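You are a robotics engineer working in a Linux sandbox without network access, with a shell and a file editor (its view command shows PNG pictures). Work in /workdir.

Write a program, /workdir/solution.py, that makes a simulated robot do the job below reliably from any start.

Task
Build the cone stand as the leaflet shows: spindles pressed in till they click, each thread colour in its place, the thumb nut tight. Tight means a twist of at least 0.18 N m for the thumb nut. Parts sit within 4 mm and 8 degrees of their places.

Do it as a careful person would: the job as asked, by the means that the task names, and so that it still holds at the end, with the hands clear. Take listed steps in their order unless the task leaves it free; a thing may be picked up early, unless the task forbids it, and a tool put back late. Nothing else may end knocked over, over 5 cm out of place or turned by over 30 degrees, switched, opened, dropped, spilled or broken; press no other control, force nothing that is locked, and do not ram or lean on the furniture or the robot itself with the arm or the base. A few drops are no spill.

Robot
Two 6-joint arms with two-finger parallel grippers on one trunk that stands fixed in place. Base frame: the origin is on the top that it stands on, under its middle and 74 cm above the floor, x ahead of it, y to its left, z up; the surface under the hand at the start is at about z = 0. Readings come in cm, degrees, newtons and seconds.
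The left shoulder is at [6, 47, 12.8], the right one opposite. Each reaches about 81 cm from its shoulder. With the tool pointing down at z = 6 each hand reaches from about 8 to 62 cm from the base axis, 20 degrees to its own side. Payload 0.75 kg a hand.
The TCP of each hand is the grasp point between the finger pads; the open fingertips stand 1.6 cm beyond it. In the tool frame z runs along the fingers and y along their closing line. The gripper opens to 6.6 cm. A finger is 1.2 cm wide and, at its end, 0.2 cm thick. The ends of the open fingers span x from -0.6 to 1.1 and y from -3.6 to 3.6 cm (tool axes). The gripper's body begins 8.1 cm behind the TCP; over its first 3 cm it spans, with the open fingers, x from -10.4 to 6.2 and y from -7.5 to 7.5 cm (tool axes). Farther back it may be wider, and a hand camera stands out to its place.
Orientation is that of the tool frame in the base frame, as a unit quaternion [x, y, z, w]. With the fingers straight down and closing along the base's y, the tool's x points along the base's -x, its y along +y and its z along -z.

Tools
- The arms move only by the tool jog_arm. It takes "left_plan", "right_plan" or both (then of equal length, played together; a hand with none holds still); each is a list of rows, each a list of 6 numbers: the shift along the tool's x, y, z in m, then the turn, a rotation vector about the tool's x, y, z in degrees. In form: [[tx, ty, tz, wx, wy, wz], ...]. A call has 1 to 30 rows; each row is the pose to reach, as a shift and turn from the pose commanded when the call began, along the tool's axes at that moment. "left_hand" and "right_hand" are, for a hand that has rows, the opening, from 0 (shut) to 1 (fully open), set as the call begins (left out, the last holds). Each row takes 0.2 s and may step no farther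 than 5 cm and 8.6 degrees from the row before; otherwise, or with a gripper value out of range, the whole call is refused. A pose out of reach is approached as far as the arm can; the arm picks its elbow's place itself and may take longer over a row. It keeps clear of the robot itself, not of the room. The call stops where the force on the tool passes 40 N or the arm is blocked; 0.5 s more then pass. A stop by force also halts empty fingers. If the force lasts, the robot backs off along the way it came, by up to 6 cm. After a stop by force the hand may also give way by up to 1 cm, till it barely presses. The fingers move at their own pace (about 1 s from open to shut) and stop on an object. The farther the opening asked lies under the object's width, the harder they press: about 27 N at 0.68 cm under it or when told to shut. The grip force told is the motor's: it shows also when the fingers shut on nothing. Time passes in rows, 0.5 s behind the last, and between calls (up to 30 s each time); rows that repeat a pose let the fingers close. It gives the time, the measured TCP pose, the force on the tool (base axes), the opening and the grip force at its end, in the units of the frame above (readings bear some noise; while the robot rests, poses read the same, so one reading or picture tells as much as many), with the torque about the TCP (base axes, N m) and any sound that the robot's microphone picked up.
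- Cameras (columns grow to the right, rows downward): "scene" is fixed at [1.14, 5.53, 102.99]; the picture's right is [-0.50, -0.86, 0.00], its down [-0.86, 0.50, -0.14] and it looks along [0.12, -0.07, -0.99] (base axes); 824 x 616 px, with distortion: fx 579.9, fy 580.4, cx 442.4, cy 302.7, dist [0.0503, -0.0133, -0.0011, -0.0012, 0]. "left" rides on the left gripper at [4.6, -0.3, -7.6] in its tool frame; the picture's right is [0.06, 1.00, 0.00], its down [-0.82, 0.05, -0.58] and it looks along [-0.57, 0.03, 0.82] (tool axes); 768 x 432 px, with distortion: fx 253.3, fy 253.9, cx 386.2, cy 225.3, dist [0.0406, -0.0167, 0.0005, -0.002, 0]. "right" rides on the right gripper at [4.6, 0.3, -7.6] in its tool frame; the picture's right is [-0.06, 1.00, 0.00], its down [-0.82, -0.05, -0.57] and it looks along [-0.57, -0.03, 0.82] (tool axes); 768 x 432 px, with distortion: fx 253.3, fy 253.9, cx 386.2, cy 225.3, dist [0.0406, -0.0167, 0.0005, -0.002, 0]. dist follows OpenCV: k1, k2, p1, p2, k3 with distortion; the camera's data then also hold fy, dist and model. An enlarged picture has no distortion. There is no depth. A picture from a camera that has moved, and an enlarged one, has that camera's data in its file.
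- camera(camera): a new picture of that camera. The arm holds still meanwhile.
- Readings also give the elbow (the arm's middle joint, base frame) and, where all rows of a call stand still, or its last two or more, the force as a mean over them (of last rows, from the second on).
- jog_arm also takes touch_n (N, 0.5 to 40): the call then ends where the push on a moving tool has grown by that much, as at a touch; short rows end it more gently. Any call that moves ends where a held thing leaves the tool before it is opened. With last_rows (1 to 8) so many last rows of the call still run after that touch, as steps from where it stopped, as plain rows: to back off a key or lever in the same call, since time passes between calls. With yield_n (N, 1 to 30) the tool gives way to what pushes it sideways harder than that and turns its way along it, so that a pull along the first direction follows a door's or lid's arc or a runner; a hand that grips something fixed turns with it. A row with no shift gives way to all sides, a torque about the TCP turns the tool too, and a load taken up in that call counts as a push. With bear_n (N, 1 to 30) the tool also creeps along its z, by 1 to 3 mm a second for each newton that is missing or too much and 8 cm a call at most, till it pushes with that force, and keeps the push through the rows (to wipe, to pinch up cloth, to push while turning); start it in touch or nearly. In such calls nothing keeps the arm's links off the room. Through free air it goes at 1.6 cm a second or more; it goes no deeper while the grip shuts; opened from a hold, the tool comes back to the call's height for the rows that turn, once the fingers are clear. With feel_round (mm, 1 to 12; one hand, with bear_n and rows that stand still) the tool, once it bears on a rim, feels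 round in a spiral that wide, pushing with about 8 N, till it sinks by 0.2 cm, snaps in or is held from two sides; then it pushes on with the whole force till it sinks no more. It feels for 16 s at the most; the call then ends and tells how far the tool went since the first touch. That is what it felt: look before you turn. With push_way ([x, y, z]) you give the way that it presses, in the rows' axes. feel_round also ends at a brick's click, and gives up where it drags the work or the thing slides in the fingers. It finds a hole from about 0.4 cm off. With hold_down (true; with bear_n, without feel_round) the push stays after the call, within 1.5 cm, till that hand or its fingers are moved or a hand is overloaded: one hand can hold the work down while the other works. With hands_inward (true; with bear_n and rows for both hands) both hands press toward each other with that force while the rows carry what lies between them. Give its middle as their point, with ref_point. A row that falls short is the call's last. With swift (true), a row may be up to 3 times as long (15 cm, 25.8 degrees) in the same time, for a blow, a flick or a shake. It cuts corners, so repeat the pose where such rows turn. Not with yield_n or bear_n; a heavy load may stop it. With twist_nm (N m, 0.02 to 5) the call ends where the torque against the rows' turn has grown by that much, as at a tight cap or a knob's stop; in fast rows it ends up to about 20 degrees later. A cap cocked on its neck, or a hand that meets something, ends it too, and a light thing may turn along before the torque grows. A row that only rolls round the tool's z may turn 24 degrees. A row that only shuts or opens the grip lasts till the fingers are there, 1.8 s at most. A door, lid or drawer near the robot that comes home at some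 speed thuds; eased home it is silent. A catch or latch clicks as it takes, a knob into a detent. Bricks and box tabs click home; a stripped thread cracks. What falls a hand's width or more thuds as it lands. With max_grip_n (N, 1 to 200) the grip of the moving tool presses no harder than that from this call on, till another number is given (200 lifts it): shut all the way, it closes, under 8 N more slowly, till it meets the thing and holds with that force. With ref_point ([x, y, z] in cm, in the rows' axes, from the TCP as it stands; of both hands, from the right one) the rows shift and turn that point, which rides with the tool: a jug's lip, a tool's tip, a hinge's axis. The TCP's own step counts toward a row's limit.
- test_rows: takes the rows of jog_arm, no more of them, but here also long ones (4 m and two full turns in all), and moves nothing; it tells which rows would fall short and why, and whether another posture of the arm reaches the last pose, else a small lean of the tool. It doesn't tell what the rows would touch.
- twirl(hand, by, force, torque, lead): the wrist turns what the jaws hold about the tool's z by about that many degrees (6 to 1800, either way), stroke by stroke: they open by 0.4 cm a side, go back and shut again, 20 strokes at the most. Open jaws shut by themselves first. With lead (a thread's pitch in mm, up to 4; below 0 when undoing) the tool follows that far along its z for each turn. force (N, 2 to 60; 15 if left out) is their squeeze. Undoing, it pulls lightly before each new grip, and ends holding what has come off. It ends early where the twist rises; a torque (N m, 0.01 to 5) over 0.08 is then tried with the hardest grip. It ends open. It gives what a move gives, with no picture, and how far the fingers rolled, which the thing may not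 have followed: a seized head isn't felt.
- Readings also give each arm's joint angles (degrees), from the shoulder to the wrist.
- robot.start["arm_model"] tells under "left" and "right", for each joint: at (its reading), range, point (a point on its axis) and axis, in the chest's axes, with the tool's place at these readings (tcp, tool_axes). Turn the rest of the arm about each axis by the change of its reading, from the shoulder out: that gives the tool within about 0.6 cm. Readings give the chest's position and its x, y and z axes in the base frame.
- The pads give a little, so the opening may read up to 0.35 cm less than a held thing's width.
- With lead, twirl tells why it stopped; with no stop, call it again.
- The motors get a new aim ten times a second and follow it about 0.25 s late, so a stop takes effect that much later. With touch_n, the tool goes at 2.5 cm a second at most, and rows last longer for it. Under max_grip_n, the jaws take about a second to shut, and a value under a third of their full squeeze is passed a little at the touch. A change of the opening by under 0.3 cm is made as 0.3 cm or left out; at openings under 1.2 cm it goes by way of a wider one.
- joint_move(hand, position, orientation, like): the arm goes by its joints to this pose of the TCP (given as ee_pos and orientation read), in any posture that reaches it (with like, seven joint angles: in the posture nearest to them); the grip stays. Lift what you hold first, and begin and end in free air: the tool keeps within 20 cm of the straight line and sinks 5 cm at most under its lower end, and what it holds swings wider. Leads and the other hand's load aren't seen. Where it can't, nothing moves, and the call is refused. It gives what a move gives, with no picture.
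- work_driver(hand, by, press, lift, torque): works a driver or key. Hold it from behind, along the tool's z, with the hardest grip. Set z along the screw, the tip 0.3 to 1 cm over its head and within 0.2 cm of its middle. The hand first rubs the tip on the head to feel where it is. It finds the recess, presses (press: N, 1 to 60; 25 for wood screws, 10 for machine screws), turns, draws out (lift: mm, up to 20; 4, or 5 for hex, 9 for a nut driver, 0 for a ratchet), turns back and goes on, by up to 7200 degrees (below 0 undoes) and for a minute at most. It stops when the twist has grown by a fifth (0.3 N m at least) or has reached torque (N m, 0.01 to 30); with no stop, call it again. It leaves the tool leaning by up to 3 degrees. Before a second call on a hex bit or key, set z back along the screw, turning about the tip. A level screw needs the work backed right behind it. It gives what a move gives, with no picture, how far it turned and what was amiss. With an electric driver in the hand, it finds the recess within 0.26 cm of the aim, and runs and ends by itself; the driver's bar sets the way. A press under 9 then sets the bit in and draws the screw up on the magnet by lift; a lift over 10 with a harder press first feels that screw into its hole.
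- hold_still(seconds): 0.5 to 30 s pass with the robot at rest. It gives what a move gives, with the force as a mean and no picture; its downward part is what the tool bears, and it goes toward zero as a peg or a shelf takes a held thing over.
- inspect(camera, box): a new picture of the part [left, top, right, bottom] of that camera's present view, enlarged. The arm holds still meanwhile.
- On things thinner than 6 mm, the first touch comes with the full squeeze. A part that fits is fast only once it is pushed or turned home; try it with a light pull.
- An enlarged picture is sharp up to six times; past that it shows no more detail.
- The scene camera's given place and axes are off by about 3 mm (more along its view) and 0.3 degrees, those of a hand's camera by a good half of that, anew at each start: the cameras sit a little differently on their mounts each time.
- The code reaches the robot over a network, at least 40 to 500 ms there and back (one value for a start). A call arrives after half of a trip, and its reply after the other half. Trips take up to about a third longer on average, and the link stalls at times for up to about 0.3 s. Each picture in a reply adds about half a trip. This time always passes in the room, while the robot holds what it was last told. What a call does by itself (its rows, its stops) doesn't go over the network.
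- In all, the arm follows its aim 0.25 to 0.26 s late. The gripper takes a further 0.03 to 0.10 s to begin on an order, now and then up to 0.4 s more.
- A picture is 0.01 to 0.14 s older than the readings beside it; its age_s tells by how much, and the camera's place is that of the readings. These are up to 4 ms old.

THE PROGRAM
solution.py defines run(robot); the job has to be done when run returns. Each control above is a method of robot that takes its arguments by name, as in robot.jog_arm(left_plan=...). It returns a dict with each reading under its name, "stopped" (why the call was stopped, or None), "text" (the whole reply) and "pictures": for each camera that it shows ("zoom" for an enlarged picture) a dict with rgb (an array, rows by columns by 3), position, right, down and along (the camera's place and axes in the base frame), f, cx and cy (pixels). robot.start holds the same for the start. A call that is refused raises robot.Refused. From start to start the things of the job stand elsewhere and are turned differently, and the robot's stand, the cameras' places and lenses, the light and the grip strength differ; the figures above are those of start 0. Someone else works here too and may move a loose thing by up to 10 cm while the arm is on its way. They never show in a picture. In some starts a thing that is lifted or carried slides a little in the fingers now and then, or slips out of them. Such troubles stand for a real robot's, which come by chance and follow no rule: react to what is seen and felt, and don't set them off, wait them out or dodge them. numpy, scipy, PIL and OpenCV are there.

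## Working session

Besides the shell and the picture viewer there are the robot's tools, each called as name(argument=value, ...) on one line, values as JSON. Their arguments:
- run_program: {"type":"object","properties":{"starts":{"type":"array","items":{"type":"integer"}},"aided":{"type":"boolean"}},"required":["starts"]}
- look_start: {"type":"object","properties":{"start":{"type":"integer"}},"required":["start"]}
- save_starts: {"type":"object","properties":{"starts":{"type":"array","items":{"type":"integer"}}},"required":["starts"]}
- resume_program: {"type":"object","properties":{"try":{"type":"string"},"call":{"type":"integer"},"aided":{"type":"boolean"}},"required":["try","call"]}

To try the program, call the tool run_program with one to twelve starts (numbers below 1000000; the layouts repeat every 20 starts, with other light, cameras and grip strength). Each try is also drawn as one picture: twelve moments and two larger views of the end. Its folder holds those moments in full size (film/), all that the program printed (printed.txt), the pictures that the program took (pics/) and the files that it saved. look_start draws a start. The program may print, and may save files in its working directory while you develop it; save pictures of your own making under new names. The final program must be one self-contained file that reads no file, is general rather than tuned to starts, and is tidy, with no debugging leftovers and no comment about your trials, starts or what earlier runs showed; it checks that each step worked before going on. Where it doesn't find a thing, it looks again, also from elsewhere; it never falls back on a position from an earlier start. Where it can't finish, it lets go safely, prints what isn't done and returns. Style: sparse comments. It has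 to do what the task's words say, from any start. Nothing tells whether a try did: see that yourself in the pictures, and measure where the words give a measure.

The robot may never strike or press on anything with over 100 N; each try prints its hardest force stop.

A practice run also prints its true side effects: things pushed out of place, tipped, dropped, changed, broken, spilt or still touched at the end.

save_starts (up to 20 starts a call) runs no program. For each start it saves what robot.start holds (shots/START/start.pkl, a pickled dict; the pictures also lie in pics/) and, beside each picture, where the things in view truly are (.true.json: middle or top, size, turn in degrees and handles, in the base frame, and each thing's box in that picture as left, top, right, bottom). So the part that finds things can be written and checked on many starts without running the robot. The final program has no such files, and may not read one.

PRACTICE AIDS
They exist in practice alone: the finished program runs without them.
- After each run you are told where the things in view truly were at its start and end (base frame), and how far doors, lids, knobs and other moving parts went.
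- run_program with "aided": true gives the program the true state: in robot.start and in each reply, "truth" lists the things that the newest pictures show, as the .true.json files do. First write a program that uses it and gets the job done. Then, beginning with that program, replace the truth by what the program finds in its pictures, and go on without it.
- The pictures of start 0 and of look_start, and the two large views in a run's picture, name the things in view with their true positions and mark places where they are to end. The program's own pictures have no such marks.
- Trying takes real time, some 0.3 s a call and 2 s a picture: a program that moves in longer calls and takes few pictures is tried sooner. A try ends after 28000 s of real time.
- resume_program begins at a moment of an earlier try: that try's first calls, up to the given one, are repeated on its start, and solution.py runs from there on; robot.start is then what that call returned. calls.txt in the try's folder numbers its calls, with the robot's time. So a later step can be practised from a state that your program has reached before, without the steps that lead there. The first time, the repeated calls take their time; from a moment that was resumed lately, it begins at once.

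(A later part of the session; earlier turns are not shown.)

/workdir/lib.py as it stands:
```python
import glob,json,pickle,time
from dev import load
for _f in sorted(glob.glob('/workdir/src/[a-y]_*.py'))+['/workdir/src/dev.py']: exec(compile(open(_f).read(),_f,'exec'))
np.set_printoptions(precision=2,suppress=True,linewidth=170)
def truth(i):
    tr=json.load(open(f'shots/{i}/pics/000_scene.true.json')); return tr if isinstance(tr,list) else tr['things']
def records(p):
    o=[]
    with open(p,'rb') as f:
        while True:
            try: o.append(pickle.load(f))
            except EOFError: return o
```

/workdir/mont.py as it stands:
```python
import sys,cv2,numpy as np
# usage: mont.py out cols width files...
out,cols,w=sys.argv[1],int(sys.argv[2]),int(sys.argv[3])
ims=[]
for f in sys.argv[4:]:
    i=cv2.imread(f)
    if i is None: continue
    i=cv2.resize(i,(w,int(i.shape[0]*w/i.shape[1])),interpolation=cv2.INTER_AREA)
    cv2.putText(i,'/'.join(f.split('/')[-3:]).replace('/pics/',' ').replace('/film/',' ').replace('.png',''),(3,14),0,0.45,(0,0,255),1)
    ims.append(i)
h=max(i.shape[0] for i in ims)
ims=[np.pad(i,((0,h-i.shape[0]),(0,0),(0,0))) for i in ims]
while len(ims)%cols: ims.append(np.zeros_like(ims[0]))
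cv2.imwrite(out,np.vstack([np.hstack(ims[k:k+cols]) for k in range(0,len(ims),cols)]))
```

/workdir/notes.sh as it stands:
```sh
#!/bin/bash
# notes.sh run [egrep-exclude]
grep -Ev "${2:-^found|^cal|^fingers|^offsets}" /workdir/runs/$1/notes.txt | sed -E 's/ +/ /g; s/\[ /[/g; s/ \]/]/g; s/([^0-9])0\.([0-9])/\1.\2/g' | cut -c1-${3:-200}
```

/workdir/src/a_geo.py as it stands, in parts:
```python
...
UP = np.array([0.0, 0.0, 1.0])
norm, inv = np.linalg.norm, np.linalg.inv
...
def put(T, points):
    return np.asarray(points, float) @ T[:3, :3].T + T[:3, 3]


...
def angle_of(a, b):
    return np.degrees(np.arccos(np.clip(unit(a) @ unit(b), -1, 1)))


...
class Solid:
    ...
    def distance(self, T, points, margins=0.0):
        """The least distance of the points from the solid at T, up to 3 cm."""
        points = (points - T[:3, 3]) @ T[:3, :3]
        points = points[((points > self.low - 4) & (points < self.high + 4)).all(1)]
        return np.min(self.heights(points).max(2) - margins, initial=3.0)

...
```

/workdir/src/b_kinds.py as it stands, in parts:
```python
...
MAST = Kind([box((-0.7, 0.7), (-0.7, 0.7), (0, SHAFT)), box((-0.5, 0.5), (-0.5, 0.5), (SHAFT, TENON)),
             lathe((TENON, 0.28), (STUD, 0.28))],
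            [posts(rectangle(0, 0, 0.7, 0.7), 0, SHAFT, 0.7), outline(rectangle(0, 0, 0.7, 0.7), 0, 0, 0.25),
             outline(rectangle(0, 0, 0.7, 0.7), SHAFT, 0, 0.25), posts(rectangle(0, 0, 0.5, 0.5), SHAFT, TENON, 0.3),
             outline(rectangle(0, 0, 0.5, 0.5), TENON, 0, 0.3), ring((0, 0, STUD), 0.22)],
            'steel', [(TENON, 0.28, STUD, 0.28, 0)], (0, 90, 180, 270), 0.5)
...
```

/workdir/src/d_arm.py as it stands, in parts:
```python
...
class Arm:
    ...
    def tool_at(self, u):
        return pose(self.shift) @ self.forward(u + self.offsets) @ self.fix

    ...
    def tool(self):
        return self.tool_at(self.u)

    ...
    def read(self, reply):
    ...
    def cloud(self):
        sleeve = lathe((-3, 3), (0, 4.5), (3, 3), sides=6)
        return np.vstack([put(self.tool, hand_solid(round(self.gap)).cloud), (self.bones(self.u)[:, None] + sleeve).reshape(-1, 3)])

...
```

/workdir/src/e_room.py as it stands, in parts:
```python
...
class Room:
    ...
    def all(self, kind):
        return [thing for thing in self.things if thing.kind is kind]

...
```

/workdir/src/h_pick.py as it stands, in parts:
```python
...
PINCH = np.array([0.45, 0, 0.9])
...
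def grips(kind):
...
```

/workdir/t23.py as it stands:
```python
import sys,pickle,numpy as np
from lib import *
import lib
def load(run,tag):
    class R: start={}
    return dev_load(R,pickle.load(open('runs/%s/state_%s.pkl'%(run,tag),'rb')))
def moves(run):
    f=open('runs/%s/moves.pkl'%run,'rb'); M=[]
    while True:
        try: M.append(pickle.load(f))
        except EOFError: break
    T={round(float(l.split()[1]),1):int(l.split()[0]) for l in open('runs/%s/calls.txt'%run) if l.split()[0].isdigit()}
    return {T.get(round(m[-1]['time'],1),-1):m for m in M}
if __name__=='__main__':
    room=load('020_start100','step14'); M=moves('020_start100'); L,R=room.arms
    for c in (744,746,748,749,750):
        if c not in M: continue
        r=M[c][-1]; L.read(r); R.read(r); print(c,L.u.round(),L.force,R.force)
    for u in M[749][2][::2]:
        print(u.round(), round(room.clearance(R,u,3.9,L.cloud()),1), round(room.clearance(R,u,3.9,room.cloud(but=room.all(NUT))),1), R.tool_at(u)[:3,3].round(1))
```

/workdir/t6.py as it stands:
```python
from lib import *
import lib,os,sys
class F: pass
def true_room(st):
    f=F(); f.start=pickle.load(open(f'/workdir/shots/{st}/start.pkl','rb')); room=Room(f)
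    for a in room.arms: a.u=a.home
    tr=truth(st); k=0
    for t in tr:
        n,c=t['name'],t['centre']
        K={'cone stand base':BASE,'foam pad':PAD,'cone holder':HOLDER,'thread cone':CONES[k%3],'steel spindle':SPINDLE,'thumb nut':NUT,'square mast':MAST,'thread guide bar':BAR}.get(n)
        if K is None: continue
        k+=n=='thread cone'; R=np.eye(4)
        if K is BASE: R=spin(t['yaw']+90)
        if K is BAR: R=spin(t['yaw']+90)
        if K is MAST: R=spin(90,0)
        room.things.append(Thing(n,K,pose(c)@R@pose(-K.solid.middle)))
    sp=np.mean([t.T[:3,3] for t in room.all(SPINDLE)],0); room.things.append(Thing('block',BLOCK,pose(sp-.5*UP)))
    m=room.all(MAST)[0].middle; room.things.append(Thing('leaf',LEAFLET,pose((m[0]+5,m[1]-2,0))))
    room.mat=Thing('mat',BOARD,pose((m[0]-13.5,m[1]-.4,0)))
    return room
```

```bash
cd /workdir && ./notes.sh 022_start105 '^found|^cal|^fingers|^offsets|^  trim|gauge|^watch' 200 | sed -n '/^plan mast/,$p' | sed -n '22,60p'; ls runs/022_start105 | grep -i mast | head -70 | tr '\n' ' '
```

```text
 in hand .57 [.53 -.04 -.02] [.01 4.08 .39]
lined mast [.8 .6] [-.22 .13 -.44] [-.1 3.58 .07] release 0.
 sunk .14 [.07 .13] Fz -1.3
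 sunk -.44 [.14 .39] Fz 3.8
 sunk -.41 [.18 .08] Fz 2.9
 in hand .55 [.03 -0. 1.25] [-.07 -3.12 -.38]
lined mast [.75 .42] [-.15 .53 .98] [-.73 -3.42 1.34] release 0.
 in hand .5 [0. 0. -0.] [0. -0. -0.]
lined mast [.77 .44] [-.44 -.11 -.35] [.27 1.18 .57] release 0.
 in hand .5 [0. 0. 0.] [0. -0. 0.]
lined mast [.77 .4] [.63 -.51 -.09] [.06 .98 .1] release 0.
 in hand .5 [0. 0. -0.] [-0. -0. -0.]
lined mast [.74 .41] [-.24 .08 .6] [-.61 -1.38 -.03] release 0.
TROUBLE Unfit('the mast does not show over its place') call 237
 sunk .11 [.15 -.11] Fz -2.6
 sunk -.42 [.3 -.04] Fz -3.1
refresh spindle .78 [3.06 -12.65 -0.]
plan mast left 1.21 3.6 tilt 28. at [0. 0. 13.5] [-52.79 23.2 77.23 -19.07 54.66 42.88]
explore [.48 3.]
 explored 43 3
locate mast [.41 .3 .65 .17 .67] moved [4.26 .4 23.08] z 23.7 tilt 180.
locate mast [.5 .51 .42 .32 .42] moved [7. -8.11 23.08] z 23.7 tilt 180.
stopover mast None None
locate mast [.54 .23 .94 .13 .94 .23 .97 .11 1.] moved [-3.08 6.1 .01] z 23.7 tilt 179.99
locate mast [.57 .46 .89 .34 .88 .43 .91 .31 .89] moved [1.01 12.93 -.01] z 23.69 tilt 179.99
TROUBLE Lost('the mast is not where it was') call 259
 TRUE trouble square mast [27.1, 3.8, 3.3] -93. 90 [2.6, 4.0]
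STATE lost259 call 259 time 650.2
refresh mast .39 [-14.67 12.27 -.03]
again mast 1.5 1 [.41 .33 .31 .21] .41 [44.06 -6.99 12.19] [0. 0. -1.] .05
again mast 14 72 [.31 .28 .11 .07 .07 .02] .31 [37.64 7.6 1.99] [-.51 -.86 -0.] .47
again mast 46 2 [.33 .27 .2 .14 .09 -.04] .33 [-18.5 -24.33 1.3] [.06 -1. -0.] .07
again mast 44 72 [.35 .28 .24 .23 .2 .06] .35 [45.73 5.35 1.3] [-.96 -.28 -0.] .2
rating 0 0
refresh mast .4 [-10.37 6.78 -.02]
again mast 1.5 1 [.41 .35 .34 .33 .32 .29] .41 [42.87 -11.46 12.22] [-0. 0. -1.] .06
again mast 14 72 [.34 .3 .21 .19 .19 -0.] .34 [33.63 4.36 1.33] [1. -.05 -0.] .57
again mast 46 2 [.29 .29 .28 .17 .14 .09] .29 [32.58 1.09 1.3] [-.03 1. -0.] .36
rating 0 0
f008_mast_0.jpg f009_mast_0.jpg f010_mast_0.jpg f011_mast_0.jpg f012_gaugemast_0.jpg f012_gaugemast_1.jpg f013_gaugemast_0.jpg f013_gaugemast_1.jpg f014_gaugemast_0.jpg f014_gaugemast_1.jpg f015_gaugemast_0.jpg f015_gaugemast_1.jpg f016_gaugemast_0.jpg f016_gaugemast_1.jpg f017_gaugemast_0.jpg f017_gaugemast_1.jpg f018_gaugemast_0.jpg f018_gaugemast_1.jpg f018_gaugemast_2.jpg f019_gaugemast_0.jpg f019_gaugemast_1.jpg f019_gaugemast_2.jpg f020_gaugemast_0.jpg f020_gaugemast_1.jpg f020_gaugemast_2.jpg f021_gaugemast_0.jpg f021_gaugemast_1.jpg f021_gaugemast_2.jpg f022_gaugemast_0.jpg f022_gaugemast_1.jpg f022_gaugemast_2.jpg f023_gaugemast_0.jpg f023_gaugemast_1.jpg f023_gaugemast_2.jpg f024_gaugemast_0.jpg f024_gaugemast_1.jpg f024_gaugemast_2.jpg f025_gaugemast_0.jpg f025_gaugemast_1.jpg f025_gaugemast_2.jpg f026_gaugemast_0.jpg f026_gaugemast_1.jpg f026_gaugemast_2.jpg f027_gaugemast_0.jpg f027_gaugemast_1.jpg f027_gaugemast_2.jpg f028_mast_0.jpg f029_mast_0.jpg f030_mast_0.jpg f031_mast_0.jpg f032_mast_0.jpg f033_mast_0.jpg f034_mast_0.jpg f035_mast_0.jpg f036_mast_0.jpg f037_mast_0.jpg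 
```

```bash
cd /workdir/runs/022_start105 && python3 ../../mont.py ../../view/a.jpg 2 768 f008_mast_0.jpg f009_mast_0.jpg f010_mast_0.jpg f011_mast_0.jpg f012_gaugemast_0.jpg f012_gaugemast_1.jpg f013_gaugemast_0.jpg f013_gaugemast_1.jpg
```

```text
(no output)
```

View /workdir/view/a.jpg

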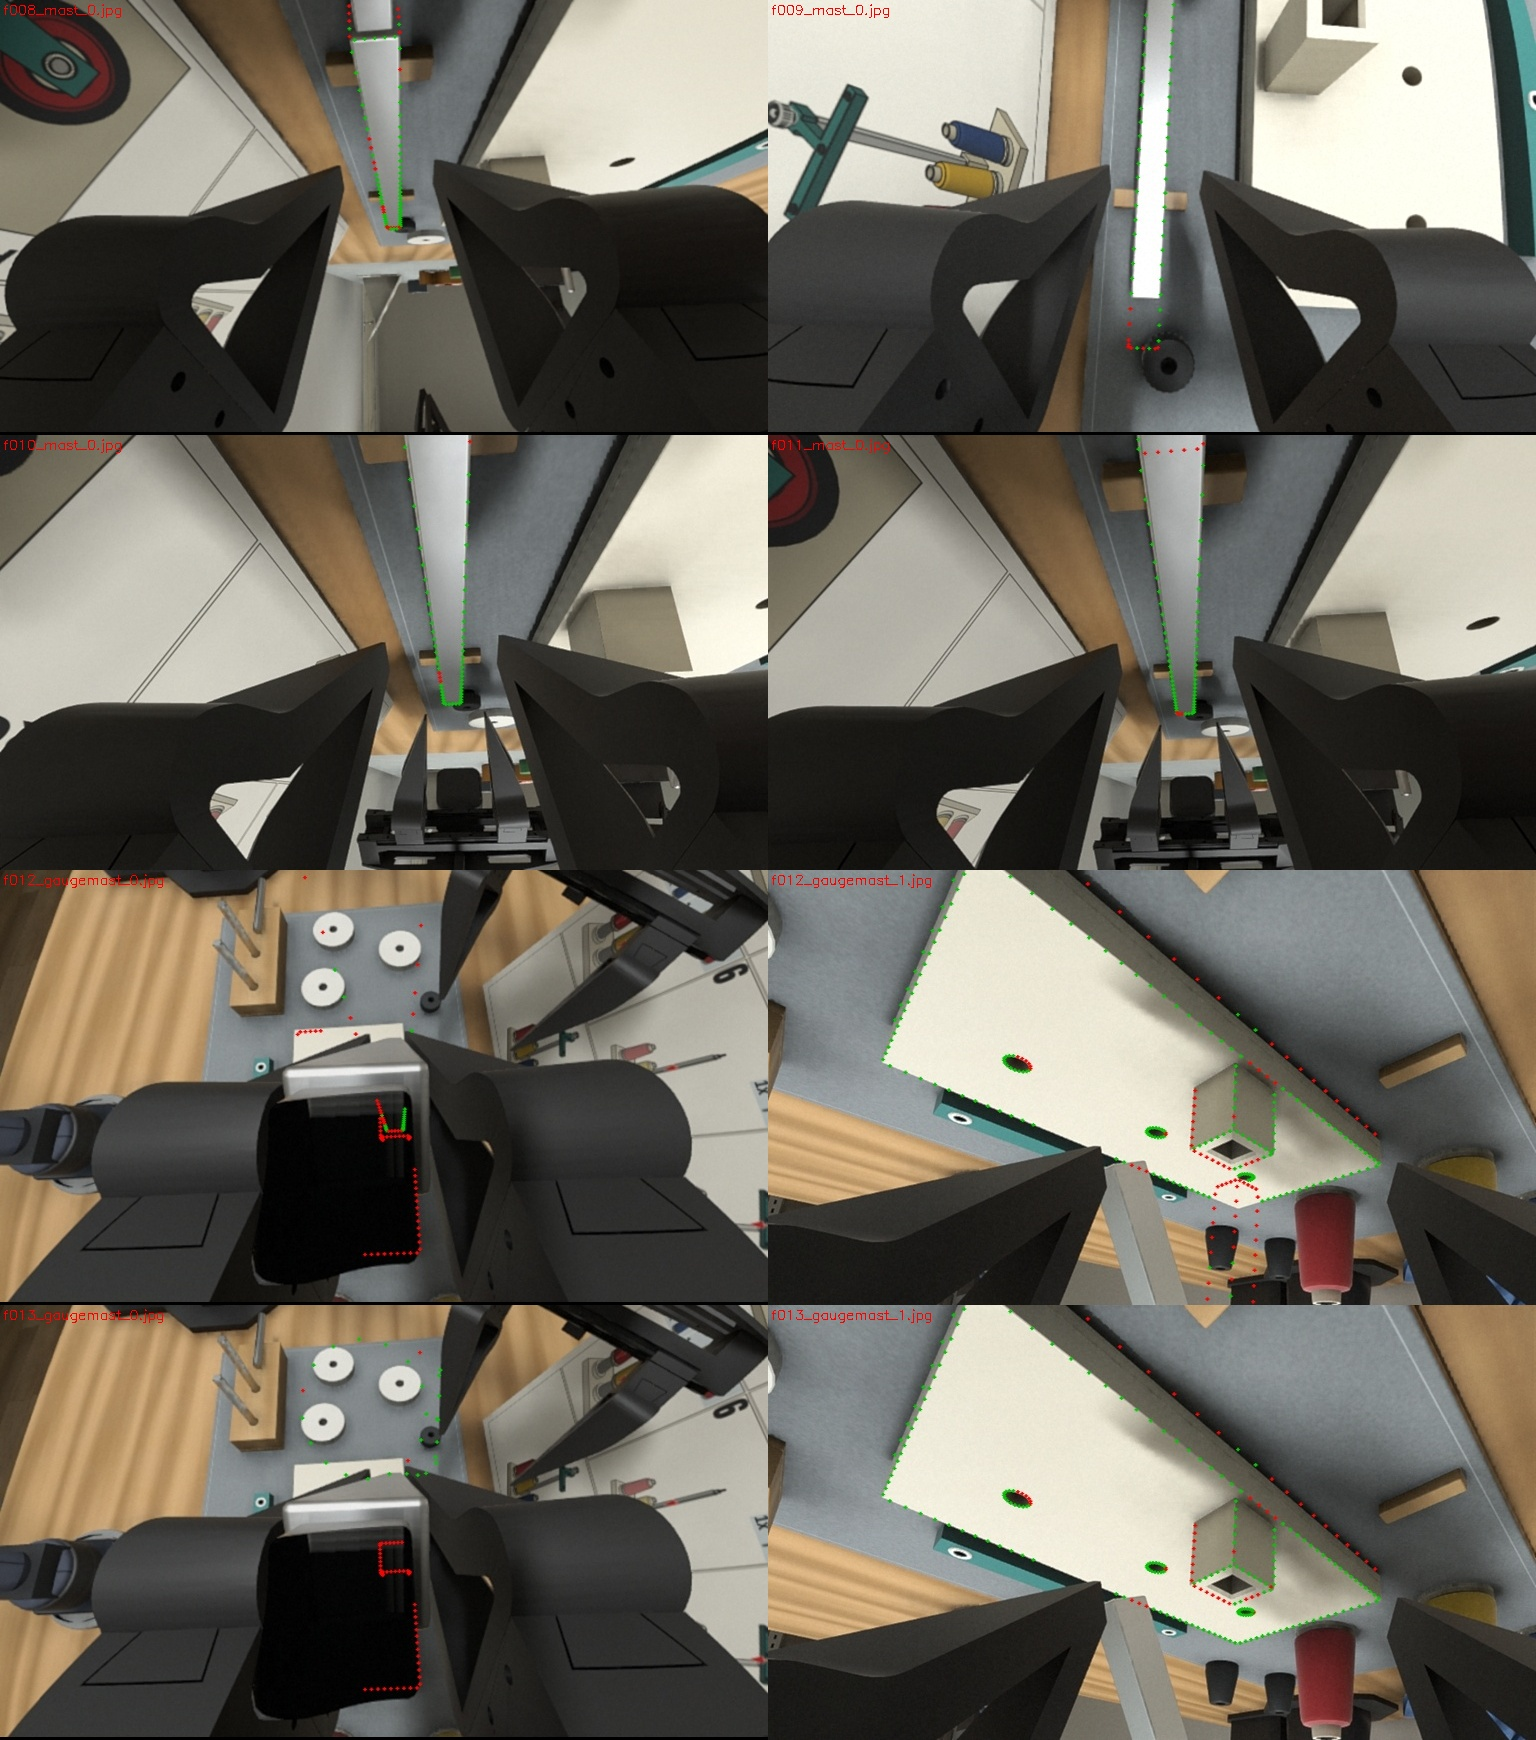

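```bash
cd /workdir && cat mv.py; cat > t31.py <<'E'
from t23 import *
run,name,a,b=sys.argv[1],sys.argv[2],int(sys.argv[3]),int(sys.argv[4]); M=moves(run)
for c in sorted(M):
    if a<=c<=b:
        m=M[c]; r=m[-1]; t=[t for t in r.get('truth') or [] if name in t['name'] and 'foot_top_z' in t]
        print(c,m[0][0],len(m[2]),'tcp',np.round(r[m[0]+'_ee_pos'],1),'F',np.round(r[m[0]+'_contact_force']),'g',r[m[0]+'_finger_gap'],*[(x['centre'],x['yaw'],x['tilt']) for x in t],(r['stopped'] or '')[:60])
E
grep -n "STATE\|DROPPED" runs/022_start105/notes.txt | head -12; python3 t31.py 022_start105 mast 150 185
```

```text
import sys,pickle,numpy as np
# mv.py run first last : moves
np.set_printoptions(precision=1,suppress=True,linewidth=200)
f=open('runs/%s/moves.pkl'%sys.argv[1],'rb'); M=[]
while True:
    try: M.append(pickle.load(f))
    except EOFError: break
T={round(float(l.split()[1]),1):int(l.split()[0]) for l in open('runs/%s/calls.txt'%sys.argv[1]) if l.split()[0].isdigit()}
for n,(u0,s0),part,sl,u,opt,r in M:
    c=T.get(round(r['time'],1),-1)
    if int(sys.argv[2])<=c<=int(sys.argv[3]):
        print(c,n[0],len(part),'goal',part[-1],'err',u-part[-1],'F',np.array(r[n+'_contact_force']),'T',np.round(np.array(r[n+'_ft_torque'])*100).astype(int),'gap %.1f'%r[n+'_finger_gap'],{k.split('_')[-1]:round(v,2) for k,v in opt.items()},(r['stopped'] or '')[:int(sys.argv[4]) if sys.argv[4:] else 40])
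        if len(sys.argv)>5: print(part)
28:STATE ready call 21 time 49.7
37:DROPPED spindle 0 [14.06 27.47 12.37] call 33
42:STATE lost33 call 33 time 77.6
100:STATE lost58 call 58 time 161.
159:STATE lost82 call 82 time 242.6
217:STATE lost107 call 107 time 327.4
273:STATE step1 call 133 time 415.9
364:STATE lost259 call 259 time 650.2
416:STATE lost285 call 285 time 783.6
467:STATE lost310 call 310 time 912.2
150 r 6 tcp [37.5 -1.6  6.2] F [ 0. -0. -4.] g 1.32 ([36.9, 0.6, 5.1], 49.0, 90) 
151 r 30 tcp [ 38.2 -17.3  47.6] F [ 1. -0.  1.] g 1.32 ([39.4, -14.9, 47.0], -44.0, 84) 
152 r 21 tcp [30.9 -1.1 22.1] F [-1. -2. -1.] g 1.32 ([30.4, 1.0, 19.6], -90.0, 28) 
153 l 30 tcp [37.7  6.7 20.2] F [-5.  3. -1.] g 6.59 ([30.4, 1.0, 19.5], -90.0, 28) 
154 l 23 tcp [37.8  6.8 13.2] F [ 0. -1.  2.] g 6.59 ([30.4, 1.0, 19.4], -90.0, 28) 
157 r 13 tcp [30.4 -3.2 24.5] F [-3. -7. -4.] g 1.32 ([30.2, -2.1, 21.8], -88.0, 9) 
160 r 5 tcp [31.6 -1.7 22.5] F [4. 6. 1.] g 1.32 ([31.5, -0.1, 20.1], -93.0, 7) 
163 r 4 tcp [30.8 -1.1 21.5] F [4. 5. 1.] g 1.32 ([30.7, 0.5, 19.1], -94.0, 9) 
164 r 2 tcp [30.9 -1.  21.3] F [-1.  0.  0.] g 1.32 ([30.7, 0.6, 18.9], -95.0, 9) 
165 r 2 tcp [30.9 -1.  21.2] F [1. 1. 1.] g 1.32 ([30.7, 0.6, 18.8], -95.0, 9) 
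166 r 2 tcp [30.9 -1.1 20.8] F [ 0. -1. -1.] g 1.32 ([30.7, 0.5, 18.4], -95.0, 8) 
167 r 2 tcp [30.9 -1.  20.5] F [-2. -3. -3.] g 1.32 ([30.7, 0.6, 18.1], -95.0, 8) 
168 r 2 tcp [31.1 -0.9 20.3] F [-1. -1.  0.] g 1.32 ([30.9, 0.7, 17.9], -95.0, 8) 
169 r 2 tcp [30.9 -1.  20. ] F [-1. -2.  0.] g 1.32 ([30.7, 0.6, 17.6], -95.0, 7) 
170 r 2 tcp [31.  -0.9 20. ] F [-3. -2.  1.] g 1.32 ([30.8, 0.7, 17.6], -95.0, 7) 
171 r 2 tcp [31.1 -0.7 20. ] F [-2. -4.  5.] g 1.32 ([30.9, 0.8, 17.5], -94.0, 8) 
172 r 2 tcp [30.9 -1.  20.7] F [ 3.  5. -1.] g 1.32 ([30.7, 0.6, 18.3], -95.0, 8) 
173 r 2 tcp [31.  -1.  20.4] F [-1. -0. -1.] g 1.32 ([30.7, 0.6, 18.0], -95.0, 8) 
174 r 2 tcp [30.9 -1.  20.4] F [2. 2. 1.] g 1.32 ([30.7, 0.6, 18.0], -95.0, 8) 
175 r 2 tcp [30.9 -1.  20.4] F [ 0. -0. -0.] g 1.32 ([30.7, 0.6, 18.0], -95.0, 8) 
176 r 2 tcp [30.8 -1.4 21.1] F [4. 5. 1.] g 1.32 ([30.6, 0.3, 18.8], -94.0, 9) 
177 r 2 tcp [30.7 -1.3 21. ] F [ 0. -1.  0.] g 1.32 ([30.5, 0.4, 18.7], -95.0, 9) 
178 r 2 tcp [30.7 -1.2 20.8] F [-1. -2. -1.] g 1.32 ([30.5, 0.4, 18.4], -95.0, 9) 
179 r 2 tcp [30.8 -1.2 20.5] F [-2. -2.  0.] g 1.32 ([30.6, 0.4, 18.2], -95.0, 9) 
180 r 2 tcp [30.8 -1.2 20.2] F [-3. -3. -2.] g 1.32 ([30.7, 0.3, 17.8], -95.0, 8) 
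181 r 2 tcp [31. -1. 20.] F [-3. -3. -2.] g 1.32 ([30.8, 0.6, 17.6], -95.0, 9) 
182 r 2 tcp [31.  -1.  19.9] F [-2. -3.  2.] g 1.32 ([30.8, 0.6, 17.5], -95.0, 8) 
183 r 2 tcp [31.  -1.  19.9] F [-2. -4.  1.] g 1.32 ([30.8, 0.6, 17.5], -95.0, 8) 
184 r 2 tcp [31.  -1.  21.1] F [-0. -0. -4.] g 1.32 ([30.7, 0.6, 18.7], -95.0, 9) 
185 r 4 tcp [30.9 -1.  22.6] F [-0.  0. -4.] g 1.32 ([30.7, 0.6, 20.3], -95.0, 9) 
```

```bash
cd /workdir && for d in runs/020* runs/022*; do r=${d#runs/}; ./notes.sh $r '^found|^cal|^fingers|^offsets|^  trim|gauge|^watch' 200 | grep -E '^plan mast|^grip mast|^lined mast|^locate mast|explored|DROPPED mast|TROUBLE.*mast' | awk -v r=$r '/^plan mast/{p=$3" "$7" z"$11; n++; on=1} /^locate mast/{match($0,/moved \[[^]]*\]/); l=l substr($0,RSTART+6,RLENGTH-6)} /^grip mast/{printf "%s %s %s sq %s", r,p,l,$NF; l=""; g=1} /explored/&&g{printf " X"} /DROPPED/{print " dropped"; g=0} /^lined mast/&&g{print " ",$3,$4,$5,$6,$7,$8,$9,$10; g=0}'; done
```

```text
020_start100 right 57. z13.5] [-.12 .09 -.02] sq 32.3  [.7 .86] [.01 -0. -.02] [-.04 .33 -.36]
020_start104 right 57. z13.5] [.24 -.09 0.] sq 29.020_start104 right 50. z13.5] [-.4 1.61 .01][3.34 -23.16 .02][-2.98 19.47 .05][.06 1.93 .02][.03 .06 .02] sq 28.7  [.95 .89] [-.01 .4 -.5] [-.16 -.24 -.55]
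020_start117 right 70. z12.] [.06 .25 .01] sq 23.2 X020_start117 right 57. z13.5] [.05 .21 -.03] sq 23.1  [.77 .87] [-.03 .06 .18] [-.36 -1.04 -.63]
020_start119 right 57. z13.5] [.29 -.03 -0.] sq 28.1  [.95 .9] [.37 -.28 -.75] [.39 -.61 -.25]
022_start102 right 50. z13.5] [-.01 .25 .08] sq 31.4 X  [.78 .84] [.19 .04 .14] [-.06 1.35 -.46]
022_start105 right 50. z13.5] [0. -20.09 .09][-.04 22.38 -.03][-.24 -1.35 .02][.01 -.27 .01] sq 32.9 X  [.64 .89] [1.42 .24 2.6] [-1.43 37.37 1.14]
022_start106 right 60. z13.5] [-.02 .38 .08] sq 33.3  [.76 .82] [-.31 -.02 -.24] [-.61 -1.45 .22]
022_start108 right 50. z13.5] [.34 -20.44 .08][-.3 20.44 -.03][.14 -.09 .03] sq 33.3 X dropped
022_start108 right 60. z13.5] [.16 .32 .08] sq 32.9  [.84 .89] [-.12 .08 -.26] [-.72 -.96 .59]
022_start109 right 60. z13.5] [.16 .12 .08] sq 33.4  [.81 .86] [-.09 -.11 .46] [.18 -1.19 .24]
022_start111 right 60. z13.5] [-.14 22.01 .08][-.39 -1.49 .03][-.02 .01 .01] sq 20.9 X dropped
022_start111 left 50. z12.] [-.2 -.53 -1.24][.4 .93 1.77][.16 .16 -.77][-.04 -.08 .05][.1 .72 -.44][.03 .05 -.06][.05 .09 -.03][-5.46 -20.5 -1.4][5.5 19.53 1.43][-.29 -.08 -.57][-5.22 -19.28 -.58][.15 -.25 .71] sq 21.3  [.77 .76] [1.23 -.14 -.28] [.4 -5.25 .31]
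022_start113 right 50. z13.5] [.1 .13 -.04] sq 33.2 dropped
022_start113 right 50. z13.5] [.26 -.04 -.05] sq 33.2  [.82 .9] [.06 .37 .2] [-.01 .9 -.18]
022_start114 right 50. z13.5] [-.04 .08 .04] sq 25.4  [.82 .91] [-.15 .05 .01] [.12 -.84 -.95]
022_start116 right 60. z13.5] [-.04 .15 -.08] sq 33.2  [.79 .84] [-.41 -.13 .15] [-.69 -1.72 .33]
022_start117 right 64. z13.5] [.07 -.09 -.04] sq 23.1022_start117 right 64. z13.5] [.22 .2 -.02] sq 23.  [.87 .79] [.54 .01 .06] [.13 .14 -.84]
022_start118 right 50. z13.5] [.25 -20.3 .01][-.23 20.28 -.03][.05 .13 .04] sq 33.1 dropped
022_start118 right 50. z13.5] [2.1 -22.55 .01][-.31 20.05 -.01][.05 .04 .02] sq 33.1 X  [.76 .93] [.09 -.15 .11] [-.12 -2.08 -.29]
```

```bash
cd /workdir && cat > t32.py <<'E'
from t23 import *
run='022_start105'; room=load(run,'step1'); M=moves(run); L,R=room.arms
for a in room.arms: a.read(M[150][-1]); a.fix=np.eye(4)
mast=room.all(MAST)[0]; g=[g for g in grips(MAST) if abs(put(g.T,PINCH)[2]-13.5)<.1 and abs(angle_of(g.T[:3,2],-UP)-50)<1 and g.cost<3][0]
print('left',L.tool[:3,3],L.u)
for c in (151,152):
    for u in M[c][2][::2]:
        T=R.tool_at(u)@inv(g.T)
        print(c,u.round(),'tcp',R.tool_at(u)[:3,3].round(1),'foot',T[:3,3].round(1),'ax',T[:3,2].round(1),round(MAST.solid.distance(T,L.cloud()),1),round(MAST.solid.distance(T,room.cloud(but=[mast])),1))
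E
python3 t32.py
```

```text
left [36.81  8.49  6.09] [-40.28  18.76 108.21 -53.59  34.29 -93.87]
151 [ 45.  29.  90.  47.  42. -67.] tcp [36.6 -1.2  5.9] foot [36.2 -3.6 -8.3] ax [0.  0.2 1. ] 3.0 3.0
151 [ 46.  29.  91.  46.  43. -57.] tcp [35.8 -1.4  5.7] foot [33.6 -4.  -8.4] ax [0.2 0.2 1. ] 3.0 2.2
151 [ 45.  29.  92.  46.  44. -48.] tcp [35.8 -1.8  5.1] foot [31.6 -4.2 -8.5] ax [0.3 0.2 0.9] 3.0 1.4
151 [ 43.  28.  90.  47.  44. -41.] tcp [38.4 -2.5  7.1] foot [33.2 -3.7 -6.3] ax [0.4 0.1 0.9] 3.0 1.7
151 [ 40.  23.  90.  48.  45. -36.] tcp [40.  -3.3 11.9] foot [34.6 -3.  -1.5] ax [0.4 0.  0.9] 3.0 1.5
151 [ 38.  19.  89.  49.  45. -31.] tcp [41.4 -4.4 16.7] foot [35.7 -2.5  3.5] ax [ 0.4 -0.1  0.9] 3.0 2.2
151 [ 36.  14.  88.  50.  46. -25.] tcp [42.4 -5.8 21.5] foot [36.7 -2.4  8.7] ax [ 0.4 -0.2  0.9] 3.0 3.0
151 [ 34.  10.  88.  52.  47. -20.] tcp [42.9 -7.5 26.3] foot [37.3 -2.6 14. ] ax [ 0.4 -0.3  0.9] 3.0 3.0
151 [ 32.   5.  87.  53.  48. -15.] tcp [43.1 -9.4 31.1] foot [37.6 -3.  19.3] ax [ 0.4 -0.4  0.8] 3.0 3.0
151 [ 30.   1.  87.  54.  49. -10.] tcp [ 42.8 -11.5  35.8] foot [37.5 -3.7 24.7] ax [ 0.4 -0.5  0.8] 3.0 3.0
151 [27. -4. 86. 55. 50. -4.] tcp [ 42.  -13.7  40.3] foot [37.  -4.7 30.1] ax [ 0.4 -0.6  0.7] 3.0 3.0
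151 [25. -9. 86. 57. 51.  1.] tcp [ 40.7 -16.   44.7] foot [36.1 -5.9 35.5] ax [ 0.3 -0.7  0.6] 3.0 3.0
151 [ 23. -13.  85.  58.  52.   6.] tcp [ 38.9 -18.4  48.9] foot [34.6 -7.3 40.7] ax [ 0.3 -0.8  0.6] 3.0 3.0
151 [ 22. -16.  85.  58.  53.  15.] tcp [ 37.5 -19.4  50.8] foot [32.8 -7.5 44.1] ax [ 0.3 -0.8  0.5] 3.0 3.0
151 [ 24. -14.  86.  58.  52.  24.] tcp [ 37.9 -17.6  48.7] foot [32.2 -5.5 43.3] ax [ 0.4 -0.8  0.4] 3.0 3.0
152 [ 27. -12.  86.  57.  52.  33.] tcp [ 38.1 -15.8  46.5] foot [31.7 -3.5 42.5] ax [ 0.5 -0.8  0.3] 3.0 3.0
152 [ 29. -10.  87.  56.  51.  42.] tcp [ 38.1 -14.   44.1] foot [31.3 -1.6 41.6] ax [ 0.5 -0.9  0.2] 3.0 3.0
152 [31. -8. 88. 55. 50. 51.] tcp [ 37.9 -12.2  41.7] foot [31.1  0.4 40.5] ax [ 0.5 -0.9  0.1] 3.0 3.0
152 [34. -5. 89. 54. 50. 60.] tcp [ 37.5 -10.4  39.3] foot [30.9  2.4 39.3] ax [ 0.5 -0.9 -0. ] 3.0 3.0
152 [36. -3. 90. 53. 49. 69.] tcp [36.9 -8.7 36.7] foot [30.8  4.4 37.9] ax [ 0.4 -0.9 -0.1] 3.0 3.0
152 [39. -1. 91. 52. 49. 79.] tcp [36.1 -7.  34.1] foot [30.8  6.3 36.1] ax [ 0.4 -0.9 -0.2] 3.0 3.0
152 [41.  1. 91. 51. 48. 88.] tcp [35.1 -5.4 31.4] foot [30.8  8.2 34. ] ax [ 0.3 -0.9 -0.2] 3.0 3.0
152 [44.  3. 92. 50. 47. 98.] tcp [33.8 -3.8 28.7] foot [30.7 10.  31.5] ax [ 0.2 -0.9 -0.2] 3.0 3.0
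152 [ 46.   6.  93.  49.  47. 108.] tcp [32.4 -2.4 25.9] foot [30.6 11.6 28.7] ax [ 0.1 -1.  -0.2] 3.0 3.0
152 [ 49.   8.  94.  48.  46. 118.] tcp [30.8 -1.2 23.1] foot [30.3 13.1 25.5] ax [ 0.  -1.  -0.2] 3.0 3.0
152 [ 50.   9.  94.  48.  46. 121.] tcp [30.2 -0.7 22. ] foot [30.1 13.6 24.1] ax [ 0.  -1.  -0.2] 3.0 3.0
```

```bash
cd /workdir && sed -i 's/and g.cost<3\]\[0\]/][1]/' t32.py && python3 t32.py | awk 'NR%2==1'; python3 mv.py 022_start105 146 152 | cut -c1-170
```

```text
left [36.81  8.49  6.09] [-40.28  18.76 108.21 -53.59  34.29 -93.87]
151 [ 46.  29.  91.  46.  43. -57.] tcp [35.8 -1.4  5.7] foot [37.4 12.1  4. ] ax [-0.1 -1.   0.1] 1.0 1.8
151 [ 43.  28.  90.  47.  44. -41.] tcp [38.4 -2.5  7.1] foot [43.2 10.3  5.2] ax [-0.4 -0.9  0.1] 1.6 1.3
151 [ 38.  19.  89.  49.  45. -31.] tcp [41.4 -4.4 16.7] foot [48.6  7.3 16.4] ax [-0.5 -0.8 -0. ] 3.0 1.9
151 [ 34.  10.  88.  52.  47. -20.] tcp [42.9 -7.5 26.3] foot [52.1  2.8 27.4] ax [-0.7 -0.7 -0.1] 3.0 3.0
151 [ 30.   1.  87.  54.  49. -10.] tcp [ 42.8 -11.5  35.8] foot [53.4 -3.  38. ] ax [-0.8 -0.6 -0.2] 3.0 3.0
151 [25. -9. 86. 57. 51.  1.] tcp [ 40.7 -16.   44.7] foot [52.3 -9.3 47.9] ax [-0.9 -0.4 -0.3] 3.0 3.0
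151 [ 22. -16.  85.  58.  53.  15.] tcp [ 37.5 -19.4  50.8] foot [ 49.9 -14.1  53.7] ax [-0.9 -0.3 -0.2] 3.0 3.0
152 [ 27. -12.  86.  57.  52.  33.] tcp [ 38.1 -15.8  46.5] foot [ 50.9 -10.8  45.4] ax [-1.  -0.3  0.1] 3.0 3.0
152 [31. -8. 88. 55. 50. 51.] tcp [ 37.9 -12.2  41.7] foot [49.8 -7.5 36.6] ax [-0.9 -0.3  0.4] 3.0 3.0
152 [36. -3. 90. 53. 49. 69.] tcp [36.9 -8.7 36.7] foot [46.6 -4.5 27.9] ax [-0.7 -0.2  0.6] 3.0 3.0
152 [41.  1. 91. 51. 48. 88.] tcp [35.1 -5.4 31.4] foot [41.6 -2.2 19.7] ax [-0.5 -0.2  0.9] 3.0 3.0
152 [ 46.   6.  93.  49.  47. 108.] tcp [32.4 -2.4 25.9] foot [35.2 -0.5 12.6] ax [-0.2 -0.1  1. ] 3.0 3.0
152 [ 50.   9.  94.  48.  46. 121.] tcp [30.2 -0.7 22. ] foot [30.2  0.3  8.3] ax [ 0. -0.  1.] 3.0 2.3
146 r 2 goal [ 45.   32.3  91.8  52.9  38.1 -76.1] err [ 0.   0.2 -0.3  0.4  0.2  0.1] F [-3.5 -4.5  1. ] T [ 0 -2 -7] gap 3.6 {} 
147 r 2 goal [ 45.   32.4  91.5  52.2  38.4 -75.5] err [-0.   0.2 -0.2 -0.4  0.3  0.3] F [ 2.   1.5 -1.7] T [-5  2  6] gap 3.6 {} 
148 r 2 goal [ 45.   32.3  91.3  51.8  38.8 -75. ] err [ 0.   0.1 -0.1 -0.5 -0.   0.4] F [-0.1  0.4 -3.1] T [ 0 -7 -2] gap 3.6 {} 
149 r 3 goal [ 45.   32.4  91.2  51.3  38.7 -74.6] err [ 0.  -0.  -0.1 -0.2  0.1  0.2] F [0.8 0.2 0.7] T [-2 -5  0] gap 1.3 {'n': 200, 'hand': 0.0} 
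150 r 6 goal [ 45.   29.   89.6  46.6  42.4 -68.6] err [ 0.   0.1  0.6  0.1 -0.2 -0.2] F [ 0.1 -0.2 -4.1] T [ 1 -2  4] gap 1.3 {} 
151 r 30 goal [ 25.6 -12.9  86.1  57.1  51.8  28.3] err [-0.7 -0.5  0.2  0.5  0.6 -0.5] F [ 0.8 -0.3  1. ] T [-9  3  7] gap 1.3 {} 
152 r 21 goal [ 49.8   8.8  94.4  47.6  46.  121.5] err [ 0.   0.2 -0.3 -0.3 -0.   0.3] F [-0.9 -2.  -1.1] T [-2 -2  0] gap 1.3 {} 
```

```bash
cd /workdir/runs/022_start105 && python3 ../../mont.py ../../view/a.jpg 3 600 f017_gaugemast_{0,1}.jpg f015_gaugemast_1.jpg f019_gaugemast_{0,1,2}.jpg f023_gaugemast_{0,1,2}.jpg
```

```text
(no output)
```

View /workdir/view/a.jpg

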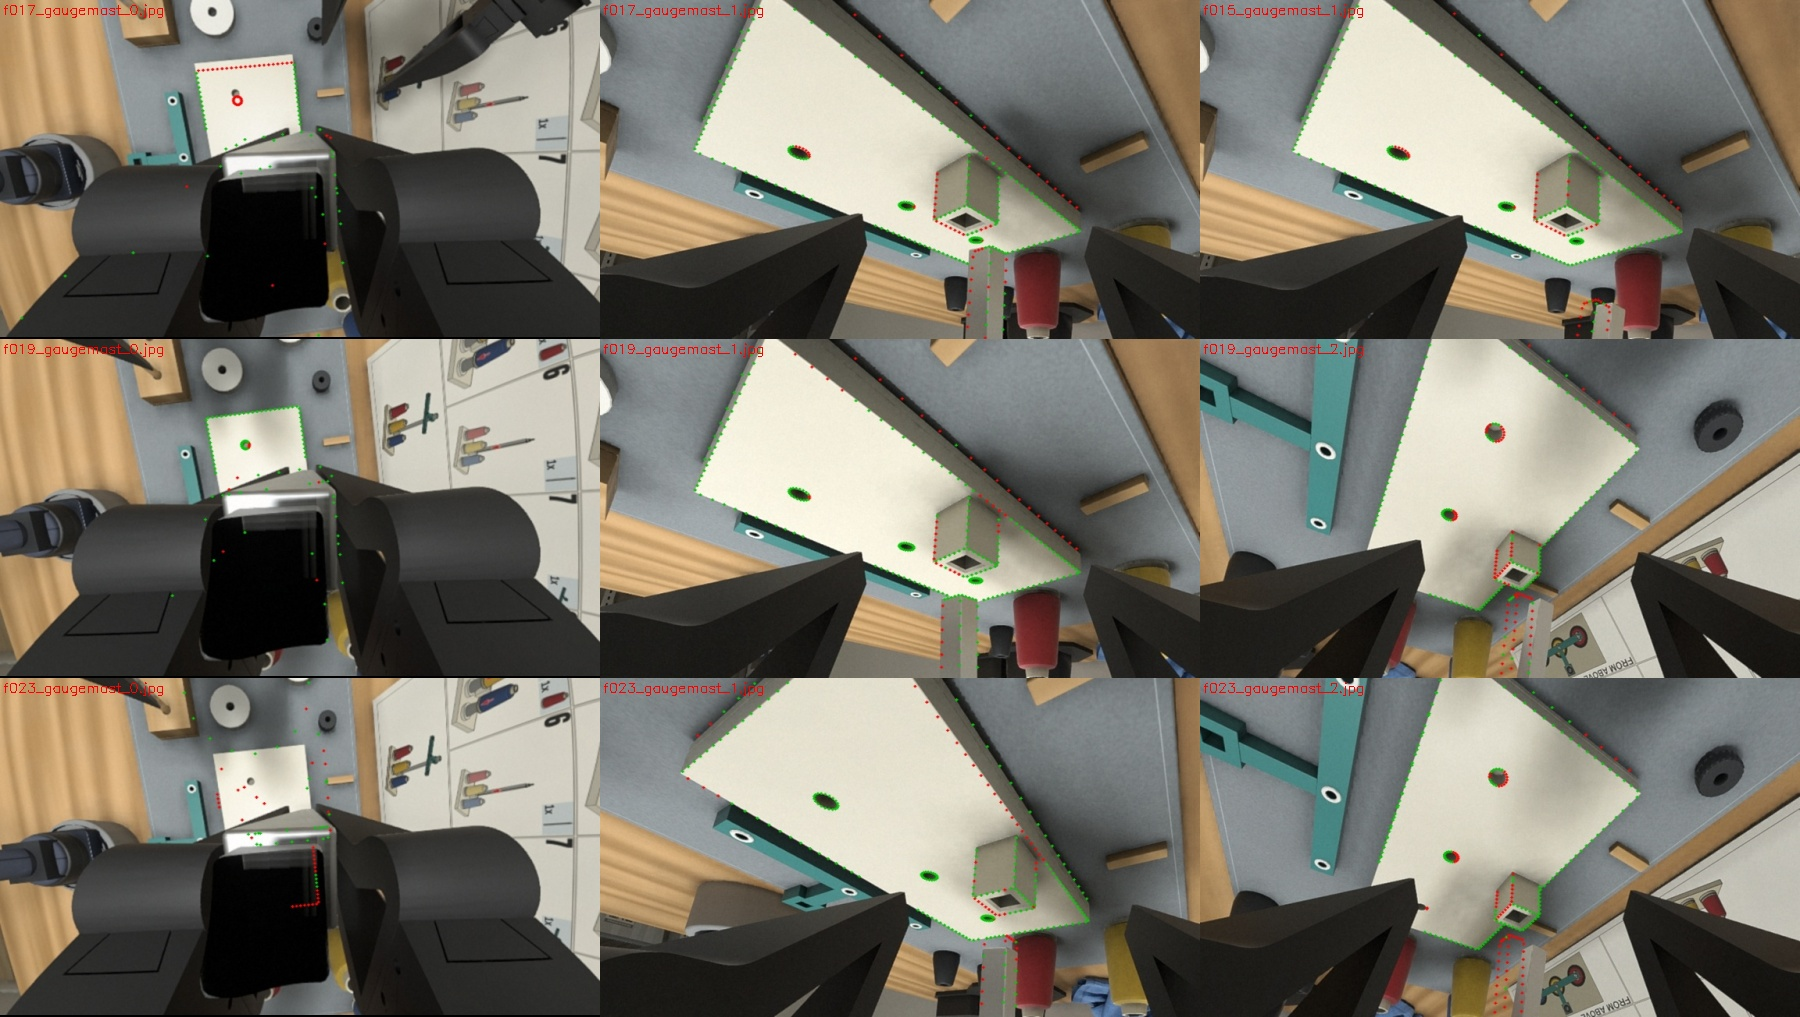

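```bash
cd /workdir && cat t28.py; grep -n "def true_room" -A28 t6.py; python3 - <<'E'
import json
for i in (105,108,111):
    tr=json.load(open(f'/workdir/shots/{i}/pics/000_scene.true.json')); tr=tr if isinstance(tr,list) else tr['things']
    print([ {k:v for k,v in t.items() if k!='box'} for t in tr if 'mast' in t['name']])
E
```

```text
# sight() on the recorded hover pictures
from t25 import *
rng=np.random.default_rng(0)
for run in sys.argv[1:]:
    run='020_start'+run; os.chdir('/workdir'); M=moves(run); cs=sorted(M); o=[]
    # hover pictures: the last move set the opening and the hand is low
    def want(c,f):
        m=M[max(k for k in cs if k<c)]; return ('zoom' in f or m[0] in f) and any(k.endswith('_hand') for k in m[5]) and c-max(k for k in cs if k<c)==1
    for c,f,room,arm,v,tr in frames(run,want):
        P=put(arm.tool,PINCH+(0,0,HOVER)); tr=[t for t in tr if t['name'] in NAMES]; B=[t for t in tr if 'base' in t['name']]
        if P[2]>10 or not tr or arm.name!=M[max(k for k in cs if k<c)][0]: continue
        t=min(tr,key=lambda t:norm((P-t['centre'])[:2])+9*('base' in t['name']))
        if norm((P-t['centre'])[:2])>4: continue
        K=NAMES[t['name']]; cand=[x for x in room.things if x.kind is K or K is CONES[0] and x.kind in CONES]; th=min(cand,key=lambda x:norm(x.middle-t['centre']))
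        if K.round and t['tilt']>30: continue
        if K.round and K is not SPINDLE: th.T=resting(th.kind,P+rng.normal(0,.5,3),0)
        for flip in (0,1) if K is MAST else (0,):
            T0=th.T
            if flip: th.T=th.T@K.flip
            t0=time.time(); s,T=sight(room,v,th,4 if K is MAST else 2.5); dt=time.time()-t0; th.T=T0
            if T is None: o.append('%d %s NONE'%(c,th.name)); continue
            d=put(T,K.solid.middle)-t['centre']; ti=angle_of(T[:3,2],UP)
            if K is MAST: refine(v,K,T,room.screens([th]),.01,.01,(.08,)); DEV.draw('m%s_%d_%d'%(run[-3:],c,flip)); o.append('%d mast %.2f %s %s %s'%(c,s,d.round(1),T[:2,2].round(2),DEV.cands))
            elif s<.7 or abs(ti-t['tilt']%180)>2.5 or abs(d[2])>.35 or norm(d[:2])>1.3: o.append('%d %s %.2f %s %.0f/%d %.1fs'%(c,th.name,s,d.round(1),ti,t['tilt'],dt))
            else: o.append('.')
    print(run,' '.join(x if x=='.' else '\n  '+x for x in o),flush=True)
4:def true_room(st):
5-    f=F(); f.start=pickle.load(open(f'/workdir/shots/{st}/start.pkl','rb')); room=Room(f)
6-    for a in room.arms: a.u=a.home
7-    tr=truth(st); k=0
8-    for t in tr:
9-        n,c=t['name'],t['centre']
10-        K={'cone stand base':BASE,'foam pad':PAD,'cone holder':HOLDER,'thread cone':CONES[k%3],'steel spindle':SPINDLE,'thumb nut':NUT,'square mast':MAST,'thread guide bar':BAR}.get(n)
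11-        if K is None: continue
12-        k+=n=='thread cone'; R=np.eye(4)
13-        if K is BASE: R=spin(t['yaw']+90)
14-        if K is BAR: R=spin(t['yaw']+90)
15-        if K is MAST: R=spin(90,0)
16-        room.things.append(Thing(n,K,pose(c)@R@pose(-K.solid.middle)))
17-    sp=np.mean([t.T[:3,3] for t in room.all(SPINDLE)],0); room.things.append(Thing('block',BLOCK,pose(sp-.5*UP)))
18-    m=room.all(MAST)[0].middle; room.things.append(Thing('leaf',LEAFLET,pose((m[0]+5,m[1]-2,0))))
19-    room.mat=Thing('mat',BOARD,pose((m[0]-13.5,m[1]-.4,0)))
20-    return room
[{'name': 'square mast', 'centre': [37.1, 0.8, 2.0], 'size': [1.4, 1.4, 23.1], 'yaw': 30.0, 'tilt': 90, 'foot_top_z': [1.3, 2.7]}]
[{'name': 'square mast', 'centre': [37.9, -1.9, 2.0], 'size': [1.4, 1.4, 23.1], 'yaw': 34.0, 'tilt': 90, 'foot_top_z': [1.3, 2.7]}]
[{'name': 'square mast', 'centre': [37.4, 0.0, 2.0], 'size': [1.4, 1.4, 23.1], 'yaw': 32.0, 'tilt': 90, 'foot_top_z': [1.3, 2.7]}]
```

```bash
cd /workdir && ./notes.sh 022_start116 '^found|^cal|^fingers|^offsets|^  trim|gauge|^watch' 130 | sed -n '/^plan guide/,$p' | awk '/^ sunk/{printf "%s%s ", $2,$3$4; s=1; next} {if(s)print ""; s=0; print}' | head -40; grep "STATE step1[23]" runs/022_start*/notes.txt | awk '{split($1,a,"/"); if($2=="step12")c=$4; else printf "%s:%d ",substr(a[2],10),$4-c}'
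```

```text
plan guide bar right 4.97 4.8 tilt 28. at [0. 0. 1.17] [72.74 31.56 89.11 29.37 71.51 -121.32]
explore [1.42 3.]
 explored 3 4
locate guide bar [.84 .87 .72 .75 .72] moved [-.14 -.06 -.02] z .6 tilt 0.
 at [.02 -.05 -.01] F [0. 1.2 2.5]
grip guide bar 2.51 2.6 [-.1 .2 .06] 33.2
lined guide bar [0. .85 .91] [.37 .65 .97] [1.81 .53 -1.52] release 0.
-.89[.030.] 
 is in .89 -.87 [.15 .41] 2.79
.23[.02.13] .23[-.03-.07] .24[.1-.1] .23[0..14] .23[-.06-.02] .24[-.01-.12] .23[0..06] .24[.03.04] 
lined guide bar [.79 .79 .89] [.09 -.52 -.04] [-1.06 -.7 .9] release 0.
-1.06[.02-.15] 
 is in .89 -1.08 [.05 .16] 1.15
.08[-.01.16] .09[.03-.17] .09[.05.19] .1[-.030.] .1[.04-.08] .09[.06.15] .09[.02-.12] .14[.11-.14] 
lined guide bar [.86 .76 .89] [-.06 -.27 -.06] [-.61 -1.42 .39] release 0.
-.97[-.16-.08] 
 is in .89 -1.03 [-.09 .32] 1.22
.17[.06.01] .19[.07-.02] .17[.02-.09] .18[-.03-.06] .18[.06-.06] .16[.02.09] .19[0.-.1] .17[.08.12] 
lined guide bar [.86 .79 .89] [-.03 -.41 -.12] [-.83 -.91 .63] release 0.
-.87[.16.23] 
 is in .94 -.89 [-.03 .34] .26
.07[-.08.05] .1[.22.01] .1[-.11-.01] .12[.19-.11] .12[.05.13] .08[-.06-.1] .11[.12-.05] .1[-.04.1] 
lined guide bar [.71 .81 .92] [-.28 -.13 .04] [-.47 -.15 .59] release 0.
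-.81[.06-.01] 
 is in .94 -.89 [-.14 .15] 1.1
.17[.02-.06] -.94[-.02.06] 
 is in .91 -.79 [.03 .01] .95
-.8[.07.05] 
SEATED? guide bar .93 [.02 .02 .22] [-.5 -4.51 .91]
 TRUE thread guide bar [27.4, -2.3, 23.5] -90. 6 [22.5, 24.5]
STATE step13 call 486 time 878.5
plan thumb nut left 2.36 4.8 tilt 35. at [0. 0. 1.45] [-36.85 21.06 109.17 -47.22 52.52 108.6]
locate thumb nut [.82 .89 1. .74 1.] moved [.06 -.06 .07] z .71 tilt .02
 at [-.05 -.08 -.04] F [4.6 -3.3 -2.1]
grip thumb nut 2.46 2.6 [.04 -.04 .09] 32.6
 !! left call 497 heard: thud
DROPPED thumb nut 5 [33.73 10.61 20.1] call 498
TROUBLE Lost('the thumb nut is not where it was') call 498
 TRUE trouble thumb nut [32.1, 12.6, 1.4] -95. 0 [.6, 2.1]
STATE lost498 call 498 time 904.4
102:57 106:295 108:56 109:43 113:48 114:138 116:315 117:55 118:61 
```

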